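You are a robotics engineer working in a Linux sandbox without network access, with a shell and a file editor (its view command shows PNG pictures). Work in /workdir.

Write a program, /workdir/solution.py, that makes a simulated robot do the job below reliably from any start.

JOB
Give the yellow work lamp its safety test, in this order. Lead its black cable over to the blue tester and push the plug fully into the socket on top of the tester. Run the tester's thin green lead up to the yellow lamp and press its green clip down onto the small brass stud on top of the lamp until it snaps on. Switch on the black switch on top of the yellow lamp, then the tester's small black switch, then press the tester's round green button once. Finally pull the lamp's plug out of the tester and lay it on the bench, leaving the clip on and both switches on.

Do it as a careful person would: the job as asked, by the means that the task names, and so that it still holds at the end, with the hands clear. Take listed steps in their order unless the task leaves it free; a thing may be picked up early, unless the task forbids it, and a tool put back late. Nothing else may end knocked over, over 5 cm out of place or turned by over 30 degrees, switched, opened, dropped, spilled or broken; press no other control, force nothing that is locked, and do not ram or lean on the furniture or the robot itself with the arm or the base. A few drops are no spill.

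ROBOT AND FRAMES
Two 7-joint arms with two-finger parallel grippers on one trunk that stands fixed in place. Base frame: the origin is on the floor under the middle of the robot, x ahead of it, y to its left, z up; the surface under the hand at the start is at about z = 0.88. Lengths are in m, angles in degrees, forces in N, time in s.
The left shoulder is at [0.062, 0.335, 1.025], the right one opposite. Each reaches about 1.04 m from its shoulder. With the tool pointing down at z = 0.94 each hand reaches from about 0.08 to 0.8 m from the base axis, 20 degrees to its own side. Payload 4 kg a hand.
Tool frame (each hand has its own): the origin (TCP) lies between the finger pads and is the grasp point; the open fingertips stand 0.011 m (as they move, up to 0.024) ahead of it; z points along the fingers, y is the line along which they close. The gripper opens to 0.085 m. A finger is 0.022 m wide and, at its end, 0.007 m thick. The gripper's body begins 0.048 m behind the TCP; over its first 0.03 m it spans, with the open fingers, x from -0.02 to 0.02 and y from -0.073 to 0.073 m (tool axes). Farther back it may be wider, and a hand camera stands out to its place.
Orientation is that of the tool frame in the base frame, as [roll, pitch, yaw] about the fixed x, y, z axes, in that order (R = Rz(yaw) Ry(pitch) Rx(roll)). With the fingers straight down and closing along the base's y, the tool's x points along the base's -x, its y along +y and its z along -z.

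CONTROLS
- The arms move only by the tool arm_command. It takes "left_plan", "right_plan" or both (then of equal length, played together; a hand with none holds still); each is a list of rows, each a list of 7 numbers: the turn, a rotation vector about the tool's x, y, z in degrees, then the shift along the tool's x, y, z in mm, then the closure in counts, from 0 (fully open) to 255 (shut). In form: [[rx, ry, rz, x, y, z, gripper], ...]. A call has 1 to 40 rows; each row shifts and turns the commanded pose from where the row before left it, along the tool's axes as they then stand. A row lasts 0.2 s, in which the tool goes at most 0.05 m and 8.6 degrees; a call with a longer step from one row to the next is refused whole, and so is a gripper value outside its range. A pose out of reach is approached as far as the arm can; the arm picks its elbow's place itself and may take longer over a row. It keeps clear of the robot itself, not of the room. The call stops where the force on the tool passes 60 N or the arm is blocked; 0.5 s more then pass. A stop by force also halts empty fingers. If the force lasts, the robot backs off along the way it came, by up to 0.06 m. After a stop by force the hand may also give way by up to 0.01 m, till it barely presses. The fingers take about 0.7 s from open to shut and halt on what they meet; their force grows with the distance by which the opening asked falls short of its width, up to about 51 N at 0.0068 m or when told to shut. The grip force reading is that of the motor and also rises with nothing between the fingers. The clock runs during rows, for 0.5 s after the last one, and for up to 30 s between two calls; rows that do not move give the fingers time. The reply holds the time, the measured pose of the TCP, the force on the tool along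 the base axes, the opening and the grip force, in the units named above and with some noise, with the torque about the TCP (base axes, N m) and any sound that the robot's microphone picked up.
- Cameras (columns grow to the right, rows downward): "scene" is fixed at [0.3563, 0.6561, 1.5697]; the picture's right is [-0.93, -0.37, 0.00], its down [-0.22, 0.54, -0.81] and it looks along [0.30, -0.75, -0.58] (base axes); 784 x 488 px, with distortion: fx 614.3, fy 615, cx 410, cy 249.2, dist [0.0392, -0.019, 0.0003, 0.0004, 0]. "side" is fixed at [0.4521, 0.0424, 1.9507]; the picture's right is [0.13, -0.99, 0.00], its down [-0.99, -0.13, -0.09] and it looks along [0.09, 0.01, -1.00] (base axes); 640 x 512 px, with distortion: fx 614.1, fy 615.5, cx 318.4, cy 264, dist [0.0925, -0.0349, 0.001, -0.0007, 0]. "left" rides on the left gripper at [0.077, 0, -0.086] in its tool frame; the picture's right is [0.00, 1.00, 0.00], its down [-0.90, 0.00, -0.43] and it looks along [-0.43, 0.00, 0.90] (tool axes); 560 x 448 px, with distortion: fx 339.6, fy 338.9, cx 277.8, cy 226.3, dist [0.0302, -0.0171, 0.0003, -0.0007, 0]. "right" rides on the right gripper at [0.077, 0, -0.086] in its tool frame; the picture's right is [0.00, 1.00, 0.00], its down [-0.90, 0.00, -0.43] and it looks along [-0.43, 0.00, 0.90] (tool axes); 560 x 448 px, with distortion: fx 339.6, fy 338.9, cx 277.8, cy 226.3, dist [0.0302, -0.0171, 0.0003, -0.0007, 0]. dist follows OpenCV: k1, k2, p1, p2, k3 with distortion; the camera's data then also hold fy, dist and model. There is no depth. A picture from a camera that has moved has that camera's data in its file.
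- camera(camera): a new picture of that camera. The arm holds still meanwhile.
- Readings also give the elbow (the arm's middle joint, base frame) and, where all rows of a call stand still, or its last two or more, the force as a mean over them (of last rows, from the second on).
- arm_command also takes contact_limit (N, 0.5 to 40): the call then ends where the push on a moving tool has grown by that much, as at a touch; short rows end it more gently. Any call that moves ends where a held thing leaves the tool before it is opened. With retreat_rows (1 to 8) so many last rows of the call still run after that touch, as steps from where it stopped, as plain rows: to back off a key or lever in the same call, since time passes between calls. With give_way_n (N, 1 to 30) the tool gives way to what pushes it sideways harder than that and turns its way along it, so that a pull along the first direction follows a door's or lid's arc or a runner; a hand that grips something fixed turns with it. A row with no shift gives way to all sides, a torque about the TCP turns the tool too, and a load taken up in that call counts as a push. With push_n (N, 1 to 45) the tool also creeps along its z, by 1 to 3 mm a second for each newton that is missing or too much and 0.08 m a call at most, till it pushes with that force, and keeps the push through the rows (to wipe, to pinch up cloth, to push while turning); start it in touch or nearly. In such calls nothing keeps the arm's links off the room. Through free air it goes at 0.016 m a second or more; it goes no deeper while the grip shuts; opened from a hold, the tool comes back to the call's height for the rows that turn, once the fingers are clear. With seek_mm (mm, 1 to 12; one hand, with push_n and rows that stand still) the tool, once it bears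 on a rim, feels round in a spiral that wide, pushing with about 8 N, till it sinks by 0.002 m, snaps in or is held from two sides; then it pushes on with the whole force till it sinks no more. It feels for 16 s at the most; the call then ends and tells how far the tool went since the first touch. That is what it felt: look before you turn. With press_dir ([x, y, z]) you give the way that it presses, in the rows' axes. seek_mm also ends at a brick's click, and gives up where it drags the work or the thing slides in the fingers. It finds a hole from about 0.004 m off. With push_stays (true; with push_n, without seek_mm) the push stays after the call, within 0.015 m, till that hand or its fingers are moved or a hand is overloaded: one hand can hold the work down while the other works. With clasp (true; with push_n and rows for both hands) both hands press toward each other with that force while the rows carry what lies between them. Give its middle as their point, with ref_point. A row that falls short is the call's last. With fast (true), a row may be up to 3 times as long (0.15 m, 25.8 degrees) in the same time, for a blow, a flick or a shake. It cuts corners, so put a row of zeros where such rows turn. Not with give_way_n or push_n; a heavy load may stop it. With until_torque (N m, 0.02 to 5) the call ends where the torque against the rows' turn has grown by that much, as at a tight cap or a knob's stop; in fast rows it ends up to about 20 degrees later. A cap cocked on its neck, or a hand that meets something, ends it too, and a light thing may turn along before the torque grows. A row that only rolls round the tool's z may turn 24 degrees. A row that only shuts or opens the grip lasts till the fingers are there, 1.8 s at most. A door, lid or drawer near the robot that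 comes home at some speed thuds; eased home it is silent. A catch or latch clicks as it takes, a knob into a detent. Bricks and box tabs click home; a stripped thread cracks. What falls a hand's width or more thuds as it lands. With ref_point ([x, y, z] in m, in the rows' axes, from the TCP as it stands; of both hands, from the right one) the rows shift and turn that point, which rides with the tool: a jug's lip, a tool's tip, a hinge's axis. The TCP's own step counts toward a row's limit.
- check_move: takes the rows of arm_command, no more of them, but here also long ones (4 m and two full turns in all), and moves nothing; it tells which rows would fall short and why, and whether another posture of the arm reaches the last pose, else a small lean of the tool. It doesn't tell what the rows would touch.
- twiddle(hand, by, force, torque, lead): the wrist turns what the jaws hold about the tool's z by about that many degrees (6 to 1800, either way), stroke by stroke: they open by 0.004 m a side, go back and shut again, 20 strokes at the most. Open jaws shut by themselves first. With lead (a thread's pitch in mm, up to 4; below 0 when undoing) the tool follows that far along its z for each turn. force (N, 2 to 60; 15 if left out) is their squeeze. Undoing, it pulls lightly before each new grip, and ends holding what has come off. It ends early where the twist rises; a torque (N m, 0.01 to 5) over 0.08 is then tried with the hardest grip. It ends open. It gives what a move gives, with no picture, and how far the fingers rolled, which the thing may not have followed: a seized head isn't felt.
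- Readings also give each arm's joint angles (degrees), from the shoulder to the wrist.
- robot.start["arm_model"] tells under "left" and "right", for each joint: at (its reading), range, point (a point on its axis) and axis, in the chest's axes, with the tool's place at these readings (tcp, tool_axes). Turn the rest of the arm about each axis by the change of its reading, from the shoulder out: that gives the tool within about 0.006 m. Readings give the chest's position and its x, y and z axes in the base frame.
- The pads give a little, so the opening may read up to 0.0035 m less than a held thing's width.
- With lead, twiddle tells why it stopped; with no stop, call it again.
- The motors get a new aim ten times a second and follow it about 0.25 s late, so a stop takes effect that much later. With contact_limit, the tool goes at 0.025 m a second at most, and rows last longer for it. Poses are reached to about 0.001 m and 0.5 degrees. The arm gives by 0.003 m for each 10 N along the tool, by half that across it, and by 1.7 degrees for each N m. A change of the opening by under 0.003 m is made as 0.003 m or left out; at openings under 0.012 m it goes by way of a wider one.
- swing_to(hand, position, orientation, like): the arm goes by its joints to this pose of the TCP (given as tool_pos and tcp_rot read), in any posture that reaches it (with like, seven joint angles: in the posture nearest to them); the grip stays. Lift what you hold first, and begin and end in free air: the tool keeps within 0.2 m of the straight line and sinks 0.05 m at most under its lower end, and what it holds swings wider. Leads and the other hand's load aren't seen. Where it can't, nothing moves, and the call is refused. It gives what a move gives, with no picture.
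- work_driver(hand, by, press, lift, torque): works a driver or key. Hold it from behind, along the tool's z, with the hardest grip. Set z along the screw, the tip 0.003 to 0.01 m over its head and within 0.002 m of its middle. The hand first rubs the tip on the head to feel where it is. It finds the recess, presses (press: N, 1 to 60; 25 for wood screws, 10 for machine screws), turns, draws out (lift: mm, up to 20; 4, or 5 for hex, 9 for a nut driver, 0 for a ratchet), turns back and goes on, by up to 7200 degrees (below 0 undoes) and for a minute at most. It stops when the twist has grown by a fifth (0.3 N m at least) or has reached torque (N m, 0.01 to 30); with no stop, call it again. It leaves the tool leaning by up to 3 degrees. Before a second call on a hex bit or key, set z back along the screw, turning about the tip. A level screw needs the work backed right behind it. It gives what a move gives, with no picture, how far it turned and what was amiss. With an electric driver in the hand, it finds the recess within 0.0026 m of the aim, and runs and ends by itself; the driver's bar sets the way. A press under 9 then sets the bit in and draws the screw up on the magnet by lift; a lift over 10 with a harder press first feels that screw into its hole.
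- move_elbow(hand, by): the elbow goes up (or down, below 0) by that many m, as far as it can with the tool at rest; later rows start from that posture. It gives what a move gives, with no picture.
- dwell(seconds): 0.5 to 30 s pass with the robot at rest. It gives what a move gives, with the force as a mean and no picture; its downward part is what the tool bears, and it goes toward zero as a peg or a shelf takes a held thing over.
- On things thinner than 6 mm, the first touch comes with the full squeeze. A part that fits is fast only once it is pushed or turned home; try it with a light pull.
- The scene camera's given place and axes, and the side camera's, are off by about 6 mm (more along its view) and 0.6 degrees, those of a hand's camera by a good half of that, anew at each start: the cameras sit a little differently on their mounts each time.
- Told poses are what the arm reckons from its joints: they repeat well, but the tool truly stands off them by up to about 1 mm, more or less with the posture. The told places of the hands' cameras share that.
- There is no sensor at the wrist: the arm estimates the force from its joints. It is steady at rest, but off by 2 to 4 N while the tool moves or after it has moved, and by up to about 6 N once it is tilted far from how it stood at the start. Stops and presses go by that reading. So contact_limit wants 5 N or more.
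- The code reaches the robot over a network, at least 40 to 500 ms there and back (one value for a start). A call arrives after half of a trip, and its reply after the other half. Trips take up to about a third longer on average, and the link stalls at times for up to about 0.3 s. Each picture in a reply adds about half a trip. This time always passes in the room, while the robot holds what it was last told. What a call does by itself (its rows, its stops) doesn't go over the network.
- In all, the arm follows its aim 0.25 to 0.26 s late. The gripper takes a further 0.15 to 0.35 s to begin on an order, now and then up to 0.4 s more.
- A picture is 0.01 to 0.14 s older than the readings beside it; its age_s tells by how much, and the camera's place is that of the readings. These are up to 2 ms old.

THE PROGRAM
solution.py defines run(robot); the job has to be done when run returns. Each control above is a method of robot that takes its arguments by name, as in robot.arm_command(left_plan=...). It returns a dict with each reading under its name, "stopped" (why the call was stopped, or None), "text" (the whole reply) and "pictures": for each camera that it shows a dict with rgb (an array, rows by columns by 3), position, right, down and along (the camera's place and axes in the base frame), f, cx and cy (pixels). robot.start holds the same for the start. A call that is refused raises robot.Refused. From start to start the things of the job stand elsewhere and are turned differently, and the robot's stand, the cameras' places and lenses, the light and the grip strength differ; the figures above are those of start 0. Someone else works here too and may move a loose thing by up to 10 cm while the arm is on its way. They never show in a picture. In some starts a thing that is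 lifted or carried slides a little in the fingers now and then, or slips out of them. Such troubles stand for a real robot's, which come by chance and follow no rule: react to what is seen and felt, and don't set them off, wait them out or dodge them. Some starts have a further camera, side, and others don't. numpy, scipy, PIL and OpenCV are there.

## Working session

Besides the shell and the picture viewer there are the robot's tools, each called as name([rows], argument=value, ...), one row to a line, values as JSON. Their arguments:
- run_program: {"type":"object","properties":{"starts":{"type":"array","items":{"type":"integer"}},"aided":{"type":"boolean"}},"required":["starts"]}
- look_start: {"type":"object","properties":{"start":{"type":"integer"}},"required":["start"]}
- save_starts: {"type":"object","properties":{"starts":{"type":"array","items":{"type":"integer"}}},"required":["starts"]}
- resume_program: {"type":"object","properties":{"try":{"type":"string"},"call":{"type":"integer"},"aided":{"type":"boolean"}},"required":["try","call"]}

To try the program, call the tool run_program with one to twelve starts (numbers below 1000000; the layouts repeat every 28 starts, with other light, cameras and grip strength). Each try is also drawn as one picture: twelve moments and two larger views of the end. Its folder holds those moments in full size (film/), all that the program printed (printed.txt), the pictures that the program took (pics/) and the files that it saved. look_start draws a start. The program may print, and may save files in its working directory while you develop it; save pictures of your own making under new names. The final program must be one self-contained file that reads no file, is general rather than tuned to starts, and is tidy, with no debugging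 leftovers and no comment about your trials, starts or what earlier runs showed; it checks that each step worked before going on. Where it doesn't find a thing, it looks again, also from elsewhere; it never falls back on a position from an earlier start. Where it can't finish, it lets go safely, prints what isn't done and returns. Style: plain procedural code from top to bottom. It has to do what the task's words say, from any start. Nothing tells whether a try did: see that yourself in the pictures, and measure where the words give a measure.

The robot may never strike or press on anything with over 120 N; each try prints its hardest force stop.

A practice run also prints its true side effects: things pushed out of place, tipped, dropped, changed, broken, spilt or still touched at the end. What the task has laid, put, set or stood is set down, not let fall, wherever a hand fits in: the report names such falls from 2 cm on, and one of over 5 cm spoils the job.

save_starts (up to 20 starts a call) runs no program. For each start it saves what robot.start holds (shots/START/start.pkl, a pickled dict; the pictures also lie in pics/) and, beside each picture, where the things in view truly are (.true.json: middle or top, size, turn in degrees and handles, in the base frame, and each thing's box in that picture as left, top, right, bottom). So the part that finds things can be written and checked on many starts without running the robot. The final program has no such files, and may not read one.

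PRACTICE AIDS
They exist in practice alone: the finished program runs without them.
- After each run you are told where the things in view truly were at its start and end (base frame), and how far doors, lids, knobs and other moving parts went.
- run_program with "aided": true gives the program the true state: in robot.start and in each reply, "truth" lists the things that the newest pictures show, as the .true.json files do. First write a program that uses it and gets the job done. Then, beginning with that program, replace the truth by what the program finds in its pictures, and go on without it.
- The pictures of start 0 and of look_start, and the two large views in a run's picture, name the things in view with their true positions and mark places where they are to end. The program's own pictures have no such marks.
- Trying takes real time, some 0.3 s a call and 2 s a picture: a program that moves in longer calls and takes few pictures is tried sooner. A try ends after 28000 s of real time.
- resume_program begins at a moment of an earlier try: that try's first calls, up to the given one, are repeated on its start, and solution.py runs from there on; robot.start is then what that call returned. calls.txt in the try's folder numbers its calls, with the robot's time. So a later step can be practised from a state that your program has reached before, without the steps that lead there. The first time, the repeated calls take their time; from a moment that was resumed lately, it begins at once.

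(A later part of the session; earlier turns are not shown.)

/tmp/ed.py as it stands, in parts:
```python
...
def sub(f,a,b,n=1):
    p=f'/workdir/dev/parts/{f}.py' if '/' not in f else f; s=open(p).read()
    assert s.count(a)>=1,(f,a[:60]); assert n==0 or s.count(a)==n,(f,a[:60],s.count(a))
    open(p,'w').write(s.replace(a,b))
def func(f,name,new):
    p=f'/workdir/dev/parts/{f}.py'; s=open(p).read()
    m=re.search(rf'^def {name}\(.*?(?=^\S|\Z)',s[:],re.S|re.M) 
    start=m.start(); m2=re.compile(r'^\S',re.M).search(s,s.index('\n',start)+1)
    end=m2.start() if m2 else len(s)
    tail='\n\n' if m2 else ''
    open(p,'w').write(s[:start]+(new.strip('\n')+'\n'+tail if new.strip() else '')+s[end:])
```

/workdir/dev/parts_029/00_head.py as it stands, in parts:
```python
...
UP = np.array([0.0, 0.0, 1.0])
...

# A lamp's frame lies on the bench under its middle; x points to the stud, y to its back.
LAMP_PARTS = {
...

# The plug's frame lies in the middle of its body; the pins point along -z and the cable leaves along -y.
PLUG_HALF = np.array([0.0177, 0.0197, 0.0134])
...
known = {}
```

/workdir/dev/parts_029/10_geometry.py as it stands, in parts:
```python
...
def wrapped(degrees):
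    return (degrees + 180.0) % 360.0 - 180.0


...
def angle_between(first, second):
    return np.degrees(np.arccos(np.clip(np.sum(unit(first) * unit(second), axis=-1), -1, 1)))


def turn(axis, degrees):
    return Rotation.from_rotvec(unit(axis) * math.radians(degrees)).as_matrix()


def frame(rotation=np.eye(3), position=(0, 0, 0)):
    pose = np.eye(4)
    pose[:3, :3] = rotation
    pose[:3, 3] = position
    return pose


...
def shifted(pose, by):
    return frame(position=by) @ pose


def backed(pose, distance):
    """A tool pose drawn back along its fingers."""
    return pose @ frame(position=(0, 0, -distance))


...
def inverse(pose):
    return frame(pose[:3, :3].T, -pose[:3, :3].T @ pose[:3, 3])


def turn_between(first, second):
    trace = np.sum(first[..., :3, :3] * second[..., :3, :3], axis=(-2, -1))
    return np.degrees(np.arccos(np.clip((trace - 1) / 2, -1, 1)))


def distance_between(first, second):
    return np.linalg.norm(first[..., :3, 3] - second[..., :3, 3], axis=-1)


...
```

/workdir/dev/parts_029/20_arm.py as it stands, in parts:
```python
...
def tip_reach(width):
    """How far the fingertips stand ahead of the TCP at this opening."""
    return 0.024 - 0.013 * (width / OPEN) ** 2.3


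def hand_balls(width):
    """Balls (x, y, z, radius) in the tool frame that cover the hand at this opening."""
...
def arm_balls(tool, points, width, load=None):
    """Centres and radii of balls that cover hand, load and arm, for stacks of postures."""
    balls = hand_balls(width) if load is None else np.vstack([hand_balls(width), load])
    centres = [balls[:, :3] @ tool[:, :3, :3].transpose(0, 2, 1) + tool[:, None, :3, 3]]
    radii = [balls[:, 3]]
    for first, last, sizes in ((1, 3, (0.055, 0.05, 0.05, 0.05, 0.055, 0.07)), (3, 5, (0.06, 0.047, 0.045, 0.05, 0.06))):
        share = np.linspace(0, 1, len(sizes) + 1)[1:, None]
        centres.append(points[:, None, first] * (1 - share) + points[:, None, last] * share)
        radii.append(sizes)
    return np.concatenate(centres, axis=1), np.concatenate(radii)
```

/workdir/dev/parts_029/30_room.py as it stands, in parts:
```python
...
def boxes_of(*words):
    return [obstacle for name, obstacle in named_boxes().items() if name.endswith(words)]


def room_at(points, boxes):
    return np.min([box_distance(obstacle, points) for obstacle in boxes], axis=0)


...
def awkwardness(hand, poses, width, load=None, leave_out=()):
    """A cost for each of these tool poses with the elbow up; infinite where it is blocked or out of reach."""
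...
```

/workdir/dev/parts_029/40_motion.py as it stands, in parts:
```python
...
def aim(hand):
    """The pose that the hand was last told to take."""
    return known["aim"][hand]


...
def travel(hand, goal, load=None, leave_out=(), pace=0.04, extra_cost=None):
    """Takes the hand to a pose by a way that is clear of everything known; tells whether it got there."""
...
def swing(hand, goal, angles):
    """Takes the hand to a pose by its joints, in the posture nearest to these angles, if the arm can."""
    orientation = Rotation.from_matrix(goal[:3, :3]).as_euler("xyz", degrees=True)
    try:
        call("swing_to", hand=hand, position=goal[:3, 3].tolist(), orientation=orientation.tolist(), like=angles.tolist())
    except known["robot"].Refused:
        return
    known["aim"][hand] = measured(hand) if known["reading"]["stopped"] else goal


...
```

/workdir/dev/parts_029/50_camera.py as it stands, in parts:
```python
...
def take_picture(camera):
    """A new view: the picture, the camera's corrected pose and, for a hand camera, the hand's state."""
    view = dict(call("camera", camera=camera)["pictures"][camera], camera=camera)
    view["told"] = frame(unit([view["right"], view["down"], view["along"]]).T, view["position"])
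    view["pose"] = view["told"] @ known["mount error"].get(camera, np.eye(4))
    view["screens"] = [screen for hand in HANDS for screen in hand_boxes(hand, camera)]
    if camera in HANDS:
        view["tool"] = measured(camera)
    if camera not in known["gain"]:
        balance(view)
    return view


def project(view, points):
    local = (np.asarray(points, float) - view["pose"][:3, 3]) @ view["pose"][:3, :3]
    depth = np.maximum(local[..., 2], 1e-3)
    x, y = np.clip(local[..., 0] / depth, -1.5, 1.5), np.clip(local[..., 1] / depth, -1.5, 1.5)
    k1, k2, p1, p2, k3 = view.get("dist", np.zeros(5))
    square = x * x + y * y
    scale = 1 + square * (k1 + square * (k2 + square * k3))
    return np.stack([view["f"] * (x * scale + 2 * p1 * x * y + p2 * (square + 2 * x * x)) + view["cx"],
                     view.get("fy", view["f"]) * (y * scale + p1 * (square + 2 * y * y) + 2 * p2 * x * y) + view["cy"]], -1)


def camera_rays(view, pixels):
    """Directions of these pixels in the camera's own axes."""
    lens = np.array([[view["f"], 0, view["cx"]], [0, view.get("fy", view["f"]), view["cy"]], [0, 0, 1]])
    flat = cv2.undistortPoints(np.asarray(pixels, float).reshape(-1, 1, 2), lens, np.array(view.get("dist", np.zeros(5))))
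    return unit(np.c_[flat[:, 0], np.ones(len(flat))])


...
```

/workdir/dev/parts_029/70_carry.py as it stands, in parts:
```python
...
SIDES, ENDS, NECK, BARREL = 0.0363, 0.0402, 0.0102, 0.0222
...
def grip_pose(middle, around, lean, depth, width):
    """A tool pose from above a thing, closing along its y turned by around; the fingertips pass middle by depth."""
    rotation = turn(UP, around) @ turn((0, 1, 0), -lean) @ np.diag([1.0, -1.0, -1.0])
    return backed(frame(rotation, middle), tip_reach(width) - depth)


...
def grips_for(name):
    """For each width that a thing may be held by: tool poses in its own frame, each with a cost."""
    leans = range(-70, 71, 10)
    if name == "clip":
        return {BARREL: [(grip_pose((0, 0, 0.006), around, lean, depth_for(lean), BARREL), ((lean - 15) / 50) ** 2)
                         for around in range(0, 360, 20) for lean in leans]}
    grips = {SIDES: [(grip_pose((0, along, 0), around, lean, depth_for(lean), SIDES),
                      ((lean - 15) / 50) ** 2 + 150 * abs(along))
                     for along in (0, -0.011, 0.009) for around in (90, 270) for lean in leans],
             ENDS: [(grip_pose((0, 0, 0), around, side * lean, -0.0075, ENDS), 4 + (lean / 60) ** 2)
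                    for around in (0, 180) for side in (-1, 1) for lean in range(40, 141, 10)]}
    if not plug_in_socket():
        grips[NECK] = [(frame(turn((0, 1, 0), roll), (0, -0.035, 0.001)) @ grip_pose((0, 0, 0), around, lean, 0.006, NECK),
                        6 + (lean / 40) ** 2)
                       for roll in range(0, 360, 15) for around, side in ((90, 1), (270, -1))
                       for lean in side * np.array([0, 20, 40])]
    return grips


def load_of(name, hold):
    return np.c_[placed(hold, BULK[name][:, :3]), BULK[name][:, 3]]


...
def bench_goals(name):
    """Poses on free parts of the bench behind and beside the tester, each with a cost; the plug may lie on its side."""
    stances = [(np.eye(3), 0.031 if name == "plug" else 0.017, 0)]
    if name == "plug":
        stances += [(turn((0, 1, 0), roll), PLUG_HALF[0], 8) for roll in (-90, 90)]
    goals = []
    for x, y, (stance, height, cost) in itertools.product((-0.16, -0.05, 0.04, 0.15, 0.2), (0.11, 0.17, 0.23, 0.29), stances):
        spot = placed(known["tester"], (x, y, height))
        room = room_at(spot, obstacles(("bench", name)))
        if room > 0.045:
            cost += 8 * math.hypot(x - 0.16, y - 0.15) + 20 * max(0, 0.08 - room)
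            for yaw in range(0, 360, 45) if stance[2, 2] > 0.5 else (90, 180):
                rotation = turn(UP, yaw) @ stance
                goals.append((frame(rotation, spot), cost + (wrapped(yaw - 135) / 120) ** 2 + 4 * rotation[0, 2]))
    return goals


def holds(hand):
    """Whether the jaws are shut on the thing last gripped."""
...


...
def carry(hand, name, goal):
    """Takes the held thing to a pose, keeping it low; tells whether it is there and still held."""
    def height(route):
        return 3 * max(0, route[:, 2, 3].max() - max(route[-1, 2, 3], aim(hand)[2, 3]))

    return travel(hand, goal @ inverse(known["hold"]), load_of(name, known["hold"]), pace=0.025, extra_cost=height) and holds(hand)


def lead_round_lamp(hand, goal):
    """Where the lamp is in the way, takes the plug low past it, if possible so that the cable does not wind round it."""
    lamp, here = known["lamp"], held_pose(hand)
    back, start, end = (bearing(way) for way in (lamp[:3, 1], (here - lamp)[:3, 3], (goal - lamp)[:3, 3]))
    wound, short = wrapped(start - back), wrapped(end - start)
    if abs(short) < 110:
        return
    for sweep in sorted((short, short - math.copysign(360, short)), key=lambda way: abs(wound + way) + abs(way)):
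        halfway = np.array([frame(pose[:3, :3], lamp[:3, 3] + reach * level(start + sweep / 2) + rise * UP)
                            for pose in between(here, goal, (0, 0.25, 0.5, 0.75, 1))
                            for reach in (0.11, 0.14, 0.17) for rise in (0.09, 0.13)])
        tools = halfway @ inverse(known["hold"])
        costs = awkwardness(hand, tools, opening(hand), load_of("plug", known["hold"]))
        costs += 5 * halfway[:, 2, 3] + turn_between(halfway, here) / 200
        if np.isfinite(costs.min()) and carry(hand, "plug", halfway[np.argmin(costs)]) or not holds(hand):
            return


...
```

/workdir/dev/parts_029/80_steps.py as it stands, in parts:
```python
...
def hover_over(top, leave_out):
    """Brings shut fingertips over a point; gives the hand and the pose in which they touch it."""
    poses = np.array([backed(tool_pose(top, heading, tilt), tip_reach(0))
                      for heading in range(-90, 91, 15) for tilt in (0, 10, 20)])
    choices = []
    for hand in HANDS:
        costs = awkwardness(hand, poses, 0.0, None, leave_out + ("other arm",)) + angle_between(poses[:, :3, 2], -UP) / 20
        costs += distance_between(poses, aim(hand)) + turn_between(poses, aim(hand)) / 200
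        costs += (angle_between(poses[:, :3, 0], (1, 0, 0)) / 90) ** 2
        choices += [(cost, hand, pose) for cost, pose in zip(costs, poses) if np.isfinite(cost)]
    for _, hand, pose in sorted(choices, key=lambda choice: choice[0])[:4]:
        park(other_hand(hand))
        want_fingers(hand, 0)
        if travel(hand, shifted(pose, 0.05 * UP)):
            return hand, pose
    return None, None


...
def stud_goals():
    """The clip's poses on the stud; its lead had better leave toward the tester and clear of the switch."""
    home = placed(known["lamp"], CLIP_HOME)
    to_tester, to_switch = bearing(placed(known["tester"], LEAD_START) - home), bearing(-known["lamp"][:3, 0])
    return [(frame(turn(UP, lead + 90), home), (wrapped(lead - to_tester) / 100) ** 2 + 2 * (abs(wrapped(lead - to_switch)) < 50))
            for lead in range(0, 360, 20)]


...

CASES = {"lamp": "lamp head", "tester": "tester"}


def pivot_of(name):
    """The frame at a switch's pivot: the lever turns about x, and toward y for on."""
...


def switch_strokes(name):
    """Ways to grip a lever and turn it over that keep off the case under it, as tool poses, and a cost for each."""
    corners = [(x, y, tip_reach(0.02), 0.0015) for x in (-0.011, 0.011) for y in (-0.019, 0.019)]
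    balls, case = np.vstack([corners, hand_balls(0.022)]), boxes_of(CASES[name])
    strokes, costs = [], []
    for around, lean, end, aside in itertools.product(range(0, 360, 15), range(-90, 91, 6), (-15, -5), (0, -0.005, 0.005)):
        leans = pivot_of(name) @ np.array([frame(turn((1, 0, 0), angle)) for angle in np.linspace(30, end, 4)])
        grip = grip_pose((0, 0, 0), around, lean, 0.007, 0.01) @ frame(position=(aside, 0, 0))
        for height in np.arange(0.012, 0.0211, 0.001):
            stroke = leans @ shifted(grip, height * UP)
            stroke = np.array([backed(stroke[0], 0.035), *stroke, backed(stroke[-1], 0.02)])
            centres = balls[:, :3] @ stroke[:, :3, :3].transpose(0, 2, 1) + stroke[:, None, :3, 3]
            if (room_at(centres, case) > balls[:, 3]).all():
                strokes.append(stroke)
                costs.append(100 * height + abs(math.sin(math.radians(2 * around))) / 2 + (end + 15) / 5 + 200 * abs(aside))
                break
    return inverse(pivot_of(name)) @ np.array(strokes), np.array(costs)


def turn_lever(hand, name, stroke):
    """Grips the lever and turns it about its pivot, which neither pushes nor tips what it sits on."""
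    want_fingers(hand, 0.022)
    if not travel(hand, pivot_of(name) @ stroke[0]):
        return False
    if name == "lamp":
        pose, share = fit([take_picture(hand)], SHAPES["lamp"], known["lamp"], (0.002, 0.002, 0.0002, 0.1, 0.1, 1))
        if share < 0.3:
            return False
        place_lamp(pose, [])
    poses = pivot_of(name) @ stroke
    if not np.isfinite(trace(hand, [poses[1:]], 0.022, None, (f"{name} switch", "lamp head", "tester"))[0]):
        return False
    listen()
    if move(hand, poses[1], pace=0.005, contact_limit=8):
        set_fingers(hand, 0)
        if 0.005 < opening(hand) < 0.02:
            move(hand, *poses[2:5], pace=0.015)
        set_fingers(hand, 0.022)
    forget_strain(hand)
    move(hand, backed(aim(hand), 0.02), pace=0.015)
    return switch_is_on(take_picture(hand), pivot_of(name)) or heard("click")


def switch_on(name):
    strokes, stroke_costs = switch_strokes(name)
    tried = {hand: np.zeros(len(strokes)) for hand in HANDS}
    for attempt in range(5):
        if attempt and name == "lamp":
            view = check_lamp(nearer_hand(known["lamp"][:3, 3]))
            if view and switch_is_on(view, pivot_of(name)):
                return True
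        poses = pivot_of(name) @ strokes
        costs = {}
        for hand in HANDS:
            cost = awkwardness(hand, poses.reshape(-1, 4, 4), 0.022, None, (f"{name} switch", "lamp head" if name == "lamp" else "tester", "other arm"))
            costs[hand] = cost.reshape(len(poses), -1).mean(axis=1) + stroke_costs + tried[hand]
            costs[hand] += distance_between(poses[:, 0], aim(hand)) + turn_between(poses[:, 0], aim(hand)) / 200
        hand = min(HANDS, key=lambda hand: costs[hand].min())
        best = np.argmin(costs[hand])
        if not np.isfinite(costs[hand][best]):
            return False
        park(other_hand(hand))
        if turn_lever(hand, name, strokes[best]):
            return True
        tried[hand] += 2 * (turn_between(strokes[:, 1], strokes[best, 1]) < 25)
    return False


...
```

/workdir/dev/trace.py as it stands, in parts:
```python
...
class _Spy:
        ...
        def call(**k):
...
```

```bash
cd /workdir; cat > /tmp/e.py <<'E'
import sys; sys.path.insert(0,'dev')
from ed import *
sub('20_arm','''    for first, last, sizes in ((1, 3, (0.055, 0.05, 0.05, 0.05, 0.055, 0.07)), (3, 5, (0.06, 0.047, 0.045, 0.05, 0.06))):
''','''    upper_arm, forearm = (0.055, 0.05, 0.05, 0.05, 0.055, 0.07), (0.06, 0.047, 0.045, 0.05, 0.06)
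    for first, last, sizes in ((1, 3, upper_arm), (3, 5, forearm)):
''')
sub('40_motion','''    orientation = Rotation.from_matrix(goal[:3, :3]).as_euler("xyz", degrees=True)
    try:
        call("swing_to", hand=hand, position=goal[:3, 3].tolist(), orientation=orientation.tolist(), like=angles.tolist())
''','''    orientation = Rotation.from_matrix(goal[:3, :3]).as_euler("xyz", degrees=True).tolist()
    try:
        call("swing_to", hand=hand, position=goal[:3, 3].tolist(), orientation=orientation, like=angles.tolist())
''')
sub('50_camera','''    return np.stack([view["f"] * (x * scale + 2 * p1 * x * y + p2 * (square + 2 * x * x)) + view["cx"],
                     view.get("fy", view["f"]) * (y * scale + p1 * (square + 2 * y * y) + 2 * p2 * x * y) + view["cy"]], -1)
''','''    across = x * scale + 2 * p1 * x * y + p2 * (square + 2 * x * x)
    down = y * scale + p1 * (square + 2 * y * y) + 2 * p2 * x * y
    return np.stack([view["f"] * across + view["cx"], view["fy"] * down + view["cy"]], axis=-1)
''')
sub('50_camera','''    k1, k2, p1, p2, k3 = view.get("dist", np.zeros(5))
''','''    k1, k2, p1, p2, k3 = view["dist"]
''')
sub('50_camera','''    lens = np.array([[view["f"], 0, view["cx"]], [0, view.get("fy", view["f"]), view["cy"]], [0, 0, 1]])
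    flat = cv2.undistortPoints(np.asarray(pixels, float).reshape(-1, 1, 2), lens, np.array(view.get("dist", np.zeros(5))))
''','''    lens = np.array([[view["f"], 0, view["cx"]], [0, view["fy"], view["cy"]], [0, 0, 1]])
    flat = cv2.undistortPoints(np.asarray(pixels, float).reshape(-1, 1, 2), lens, np.array(view["dist"], float))
''')
sub('50_camera','''    view = dict(call("camera", camera=camera)["pictures"][camera], camera=camera)
''','''    picture = call("camera", camera=camera)["pictures"][camera]
    view = {"camera": camera, "fy": picture["f"], "dist": np.zeros(5), **picture}
''')
sub('70_carry','''        grips[NECK] = [(frame(turn((0, 1, 0), roll), (0, -0.035, 0.001)) @ grip_pose((0, 0, 0), around, lean, 0.006, NECK),
                        6 + (lean / 40) ** 2)
                       for roll in range(0, 360, 15) for around, side in ((90, 1), (270, -1))
                       for lean in side * np.array([0, 20, 40])]
''','''        necks = [frame(turn((0, 1, 0), roll), (0, -0.035, 0.001)) for roll in range(0, 360, 15)]
        grips[NECK] = [(neck @ grip_pose((0, 0, 0), around, side * lean, 0.006, NECK), 6 + (lean / 40) ** 2)
                       for neck in necks for around, side in ((90, 1), (270, -1)) for lean in (0, 20, 40)]
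''')
sub('70_carry','''    goals = []
    for x, y, (stance, height, cost) in itertools.product((-0.16, -0.05, 0.04, 0.15, 0.2), (0.11, 0.17, 0.23, 0.29), stances):
''','''    goals, xs, ys = [], (-0.16, -0.05, 0.04, 0.15, 0.2), (0.11, 0.17, 0.23, 0.29)
    for x, y, (stance, height, cost) in itertools.product(xs, ys, stances):
''')
sub('70_carry','''    return travel(hand, goal @ inverse(known["hold"]), load_of(name, known["hold"]), pace=0.025, extra_cost=height) and holds(hand)
''','''    tool, load = goal @ inverse(known["hold"]), load_of(name, known["hold"])
    return travel(hand, tool, load, pace=0.025, extra_cost=height) and holds(hand)
''')
sub('70_carry','''"""Where the lamp is in the way, takes the plug low past it, if possible so that the cable does not wind round it."""''',
'''"""Where the lamp is in the way, takes the plug low past it, if it can so that the cable does not wind round it."""''')
sub('70_carry','''if it can so that the cable does not wind round it''','''by the side that does not wind the cable round it''')
sub('80_steps','''        costs = awkwardness(hand, poses, 0.0, None, leave_out + ("other arm",)) + angle_between(poses[:, :3, 2], -UP) / 20
        costs += distance_between(poses, aim(hand)) + turn_between(poses, aim(hand)) / 200
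        costs += (angle_between(poses[:, :3, 0], (1, 0, 0)) / 90) ** 2
''','''        costs = awkwardness(hand, poses, 0.0, None, leave_out + ("other arm",))
        costs += distance_between(poses, aim(hand)) + turn_between(poses, aim(hand)) / 200
        costs += angle_between(poses[:, :3, 2], -UP) / 20 + (angle_between(poses[:, :3, 0], (1, 0, 0)) / 90) ** 2
''')
sub('80_steps','''    return [(frame(turn(UP, lead + 90), home), (wrapped(lead - to_tester) / 100) ** 2 + 2 * (abs(wrapped(lead - to_switch)) < 50))
            for lead in range(0, 360, 20)]
''','''    leads = np.arange(0, 360, 20)
    costs = (wrapped(leads - to_tester) / 100) ** 2 + 2 * (np.abs(wrapped(leads - to_switch)) < 50)
    return [(frame(turn(UP, lead + 90), home), cost) for lead, cost in zip(leads, costs)]
''')
sub('80_steps','''CASES = {"lamp": "lamp head", "tester": "tester"}


''','')
sub('00_head','''# A lamp's frame lies''','''# What each switch sits on.
CASES = {"lamp": "lamp head", "tester": "tester"}

# A lamp's frame lies''')
s=open('dev/parts/00_head.py').read()
blk='''# What each switch sits on.
CASES = {"lamp": "lamp head", "tester": "tester"}

'''
s=s.replace(blk,'').replace("# The plug's frame lies",blk+"# The plug's frame lies")
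open('dev/parts/00_head.py','w').write(s)
func('80_steps','switch_strokes','''
def switch_strokes(name):
    """Ways to grip a lever and turn it over that keep off the case under it, as tool poses, and a cost for each."""
    corners = [(x, y, tip_reach(0.02), 0.0015) for x in (-0.011, 0.011) for y in (-0.019, 0.019)]
    balls, case = np.vstack([corners, hand_balls(0.022)]), boxes_of(CASES[name])
    strokes, costs = [], []
    ways = itertools.product(range(0, 360, 15), range(-90, 91, 6), (-15, -5), (0, -0.005, 0.005))
    for around, lean, end, aside in ways:
        leans = pivot_of(name) @ np.array([frame(turn((1, 0, 0), angle)) for angle in np.linspace(30, end, 4)])
        grip = grip_pose((0, 0, 0), around, lean, 0.007, 0.01) @ frame(position=(aside, 0, 0))
        cost = abs(math.sin(math.radians(2 * around))) / 2 + (end + 15) / 5 + 200 * abs(aside)
        for height in np.arange(0.012, 0.0211, 0.001):
            stroke = leans @ shifted(grip, height * UP)
            stroke = np.array([backed(stroke[0], 0.035), *stroke, backed(stroke[-1], 0.02)])
            centres = balls[:, :3] @ stroke[:, :3, :3].transpose(0, 2, 1) + stroke[:, None, :3, 3]
            if (room_at(centres, case) > balls[:, 3]).all():
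                strokes.append(stroke)
                costs.append(cost + 100 * height)
                break
    return inverse(pivot_of(name)) @ np.array(strokes), np.array(costs)
''')
sub('80_steps','''(f"{name} switch", "lamp head", "tester"))[0]):''','''(f"{name} switch", CASES[name]))[0]):''')
sub('80_steps','''            cost = awkwardness(hand, poses.reshape(-1, 4, 4), 0.022, None, (f"{name} switch", "lamp head" if name == "lamp" else "tester", "other arm"))
''','''            cost = awkwardness(hand, poses.reshape(-1, 4, 4), 0.022, None, (f"{name} switch", CASES[name], "other arm"))
''')
E
python3 /tmp/e.py; awk 'length>120 {print FILENAME": "FNR": "length}' dev/parts/*.py; dev/build.sh dev/trace.py; grep -n "fy\|dist" dev/off.py | head
```

```text
1953 solution.py
15:    best=min(((box_distance(b,c)[0]-r).min(),n,int((box_distance(b,c)[0]-r).argmin())) for n,b in named_boxes().items() if n not in leave)
22:            im=cv2.copyMakeBorder(im,size,size,size,size,0)[c[1]:c[1]+2*size,c[0]:c[0]+2*size]; im=cv2.resize(im,None,fx=z,fy=z,interpolation=cv2.INTER_CUBIC)
```

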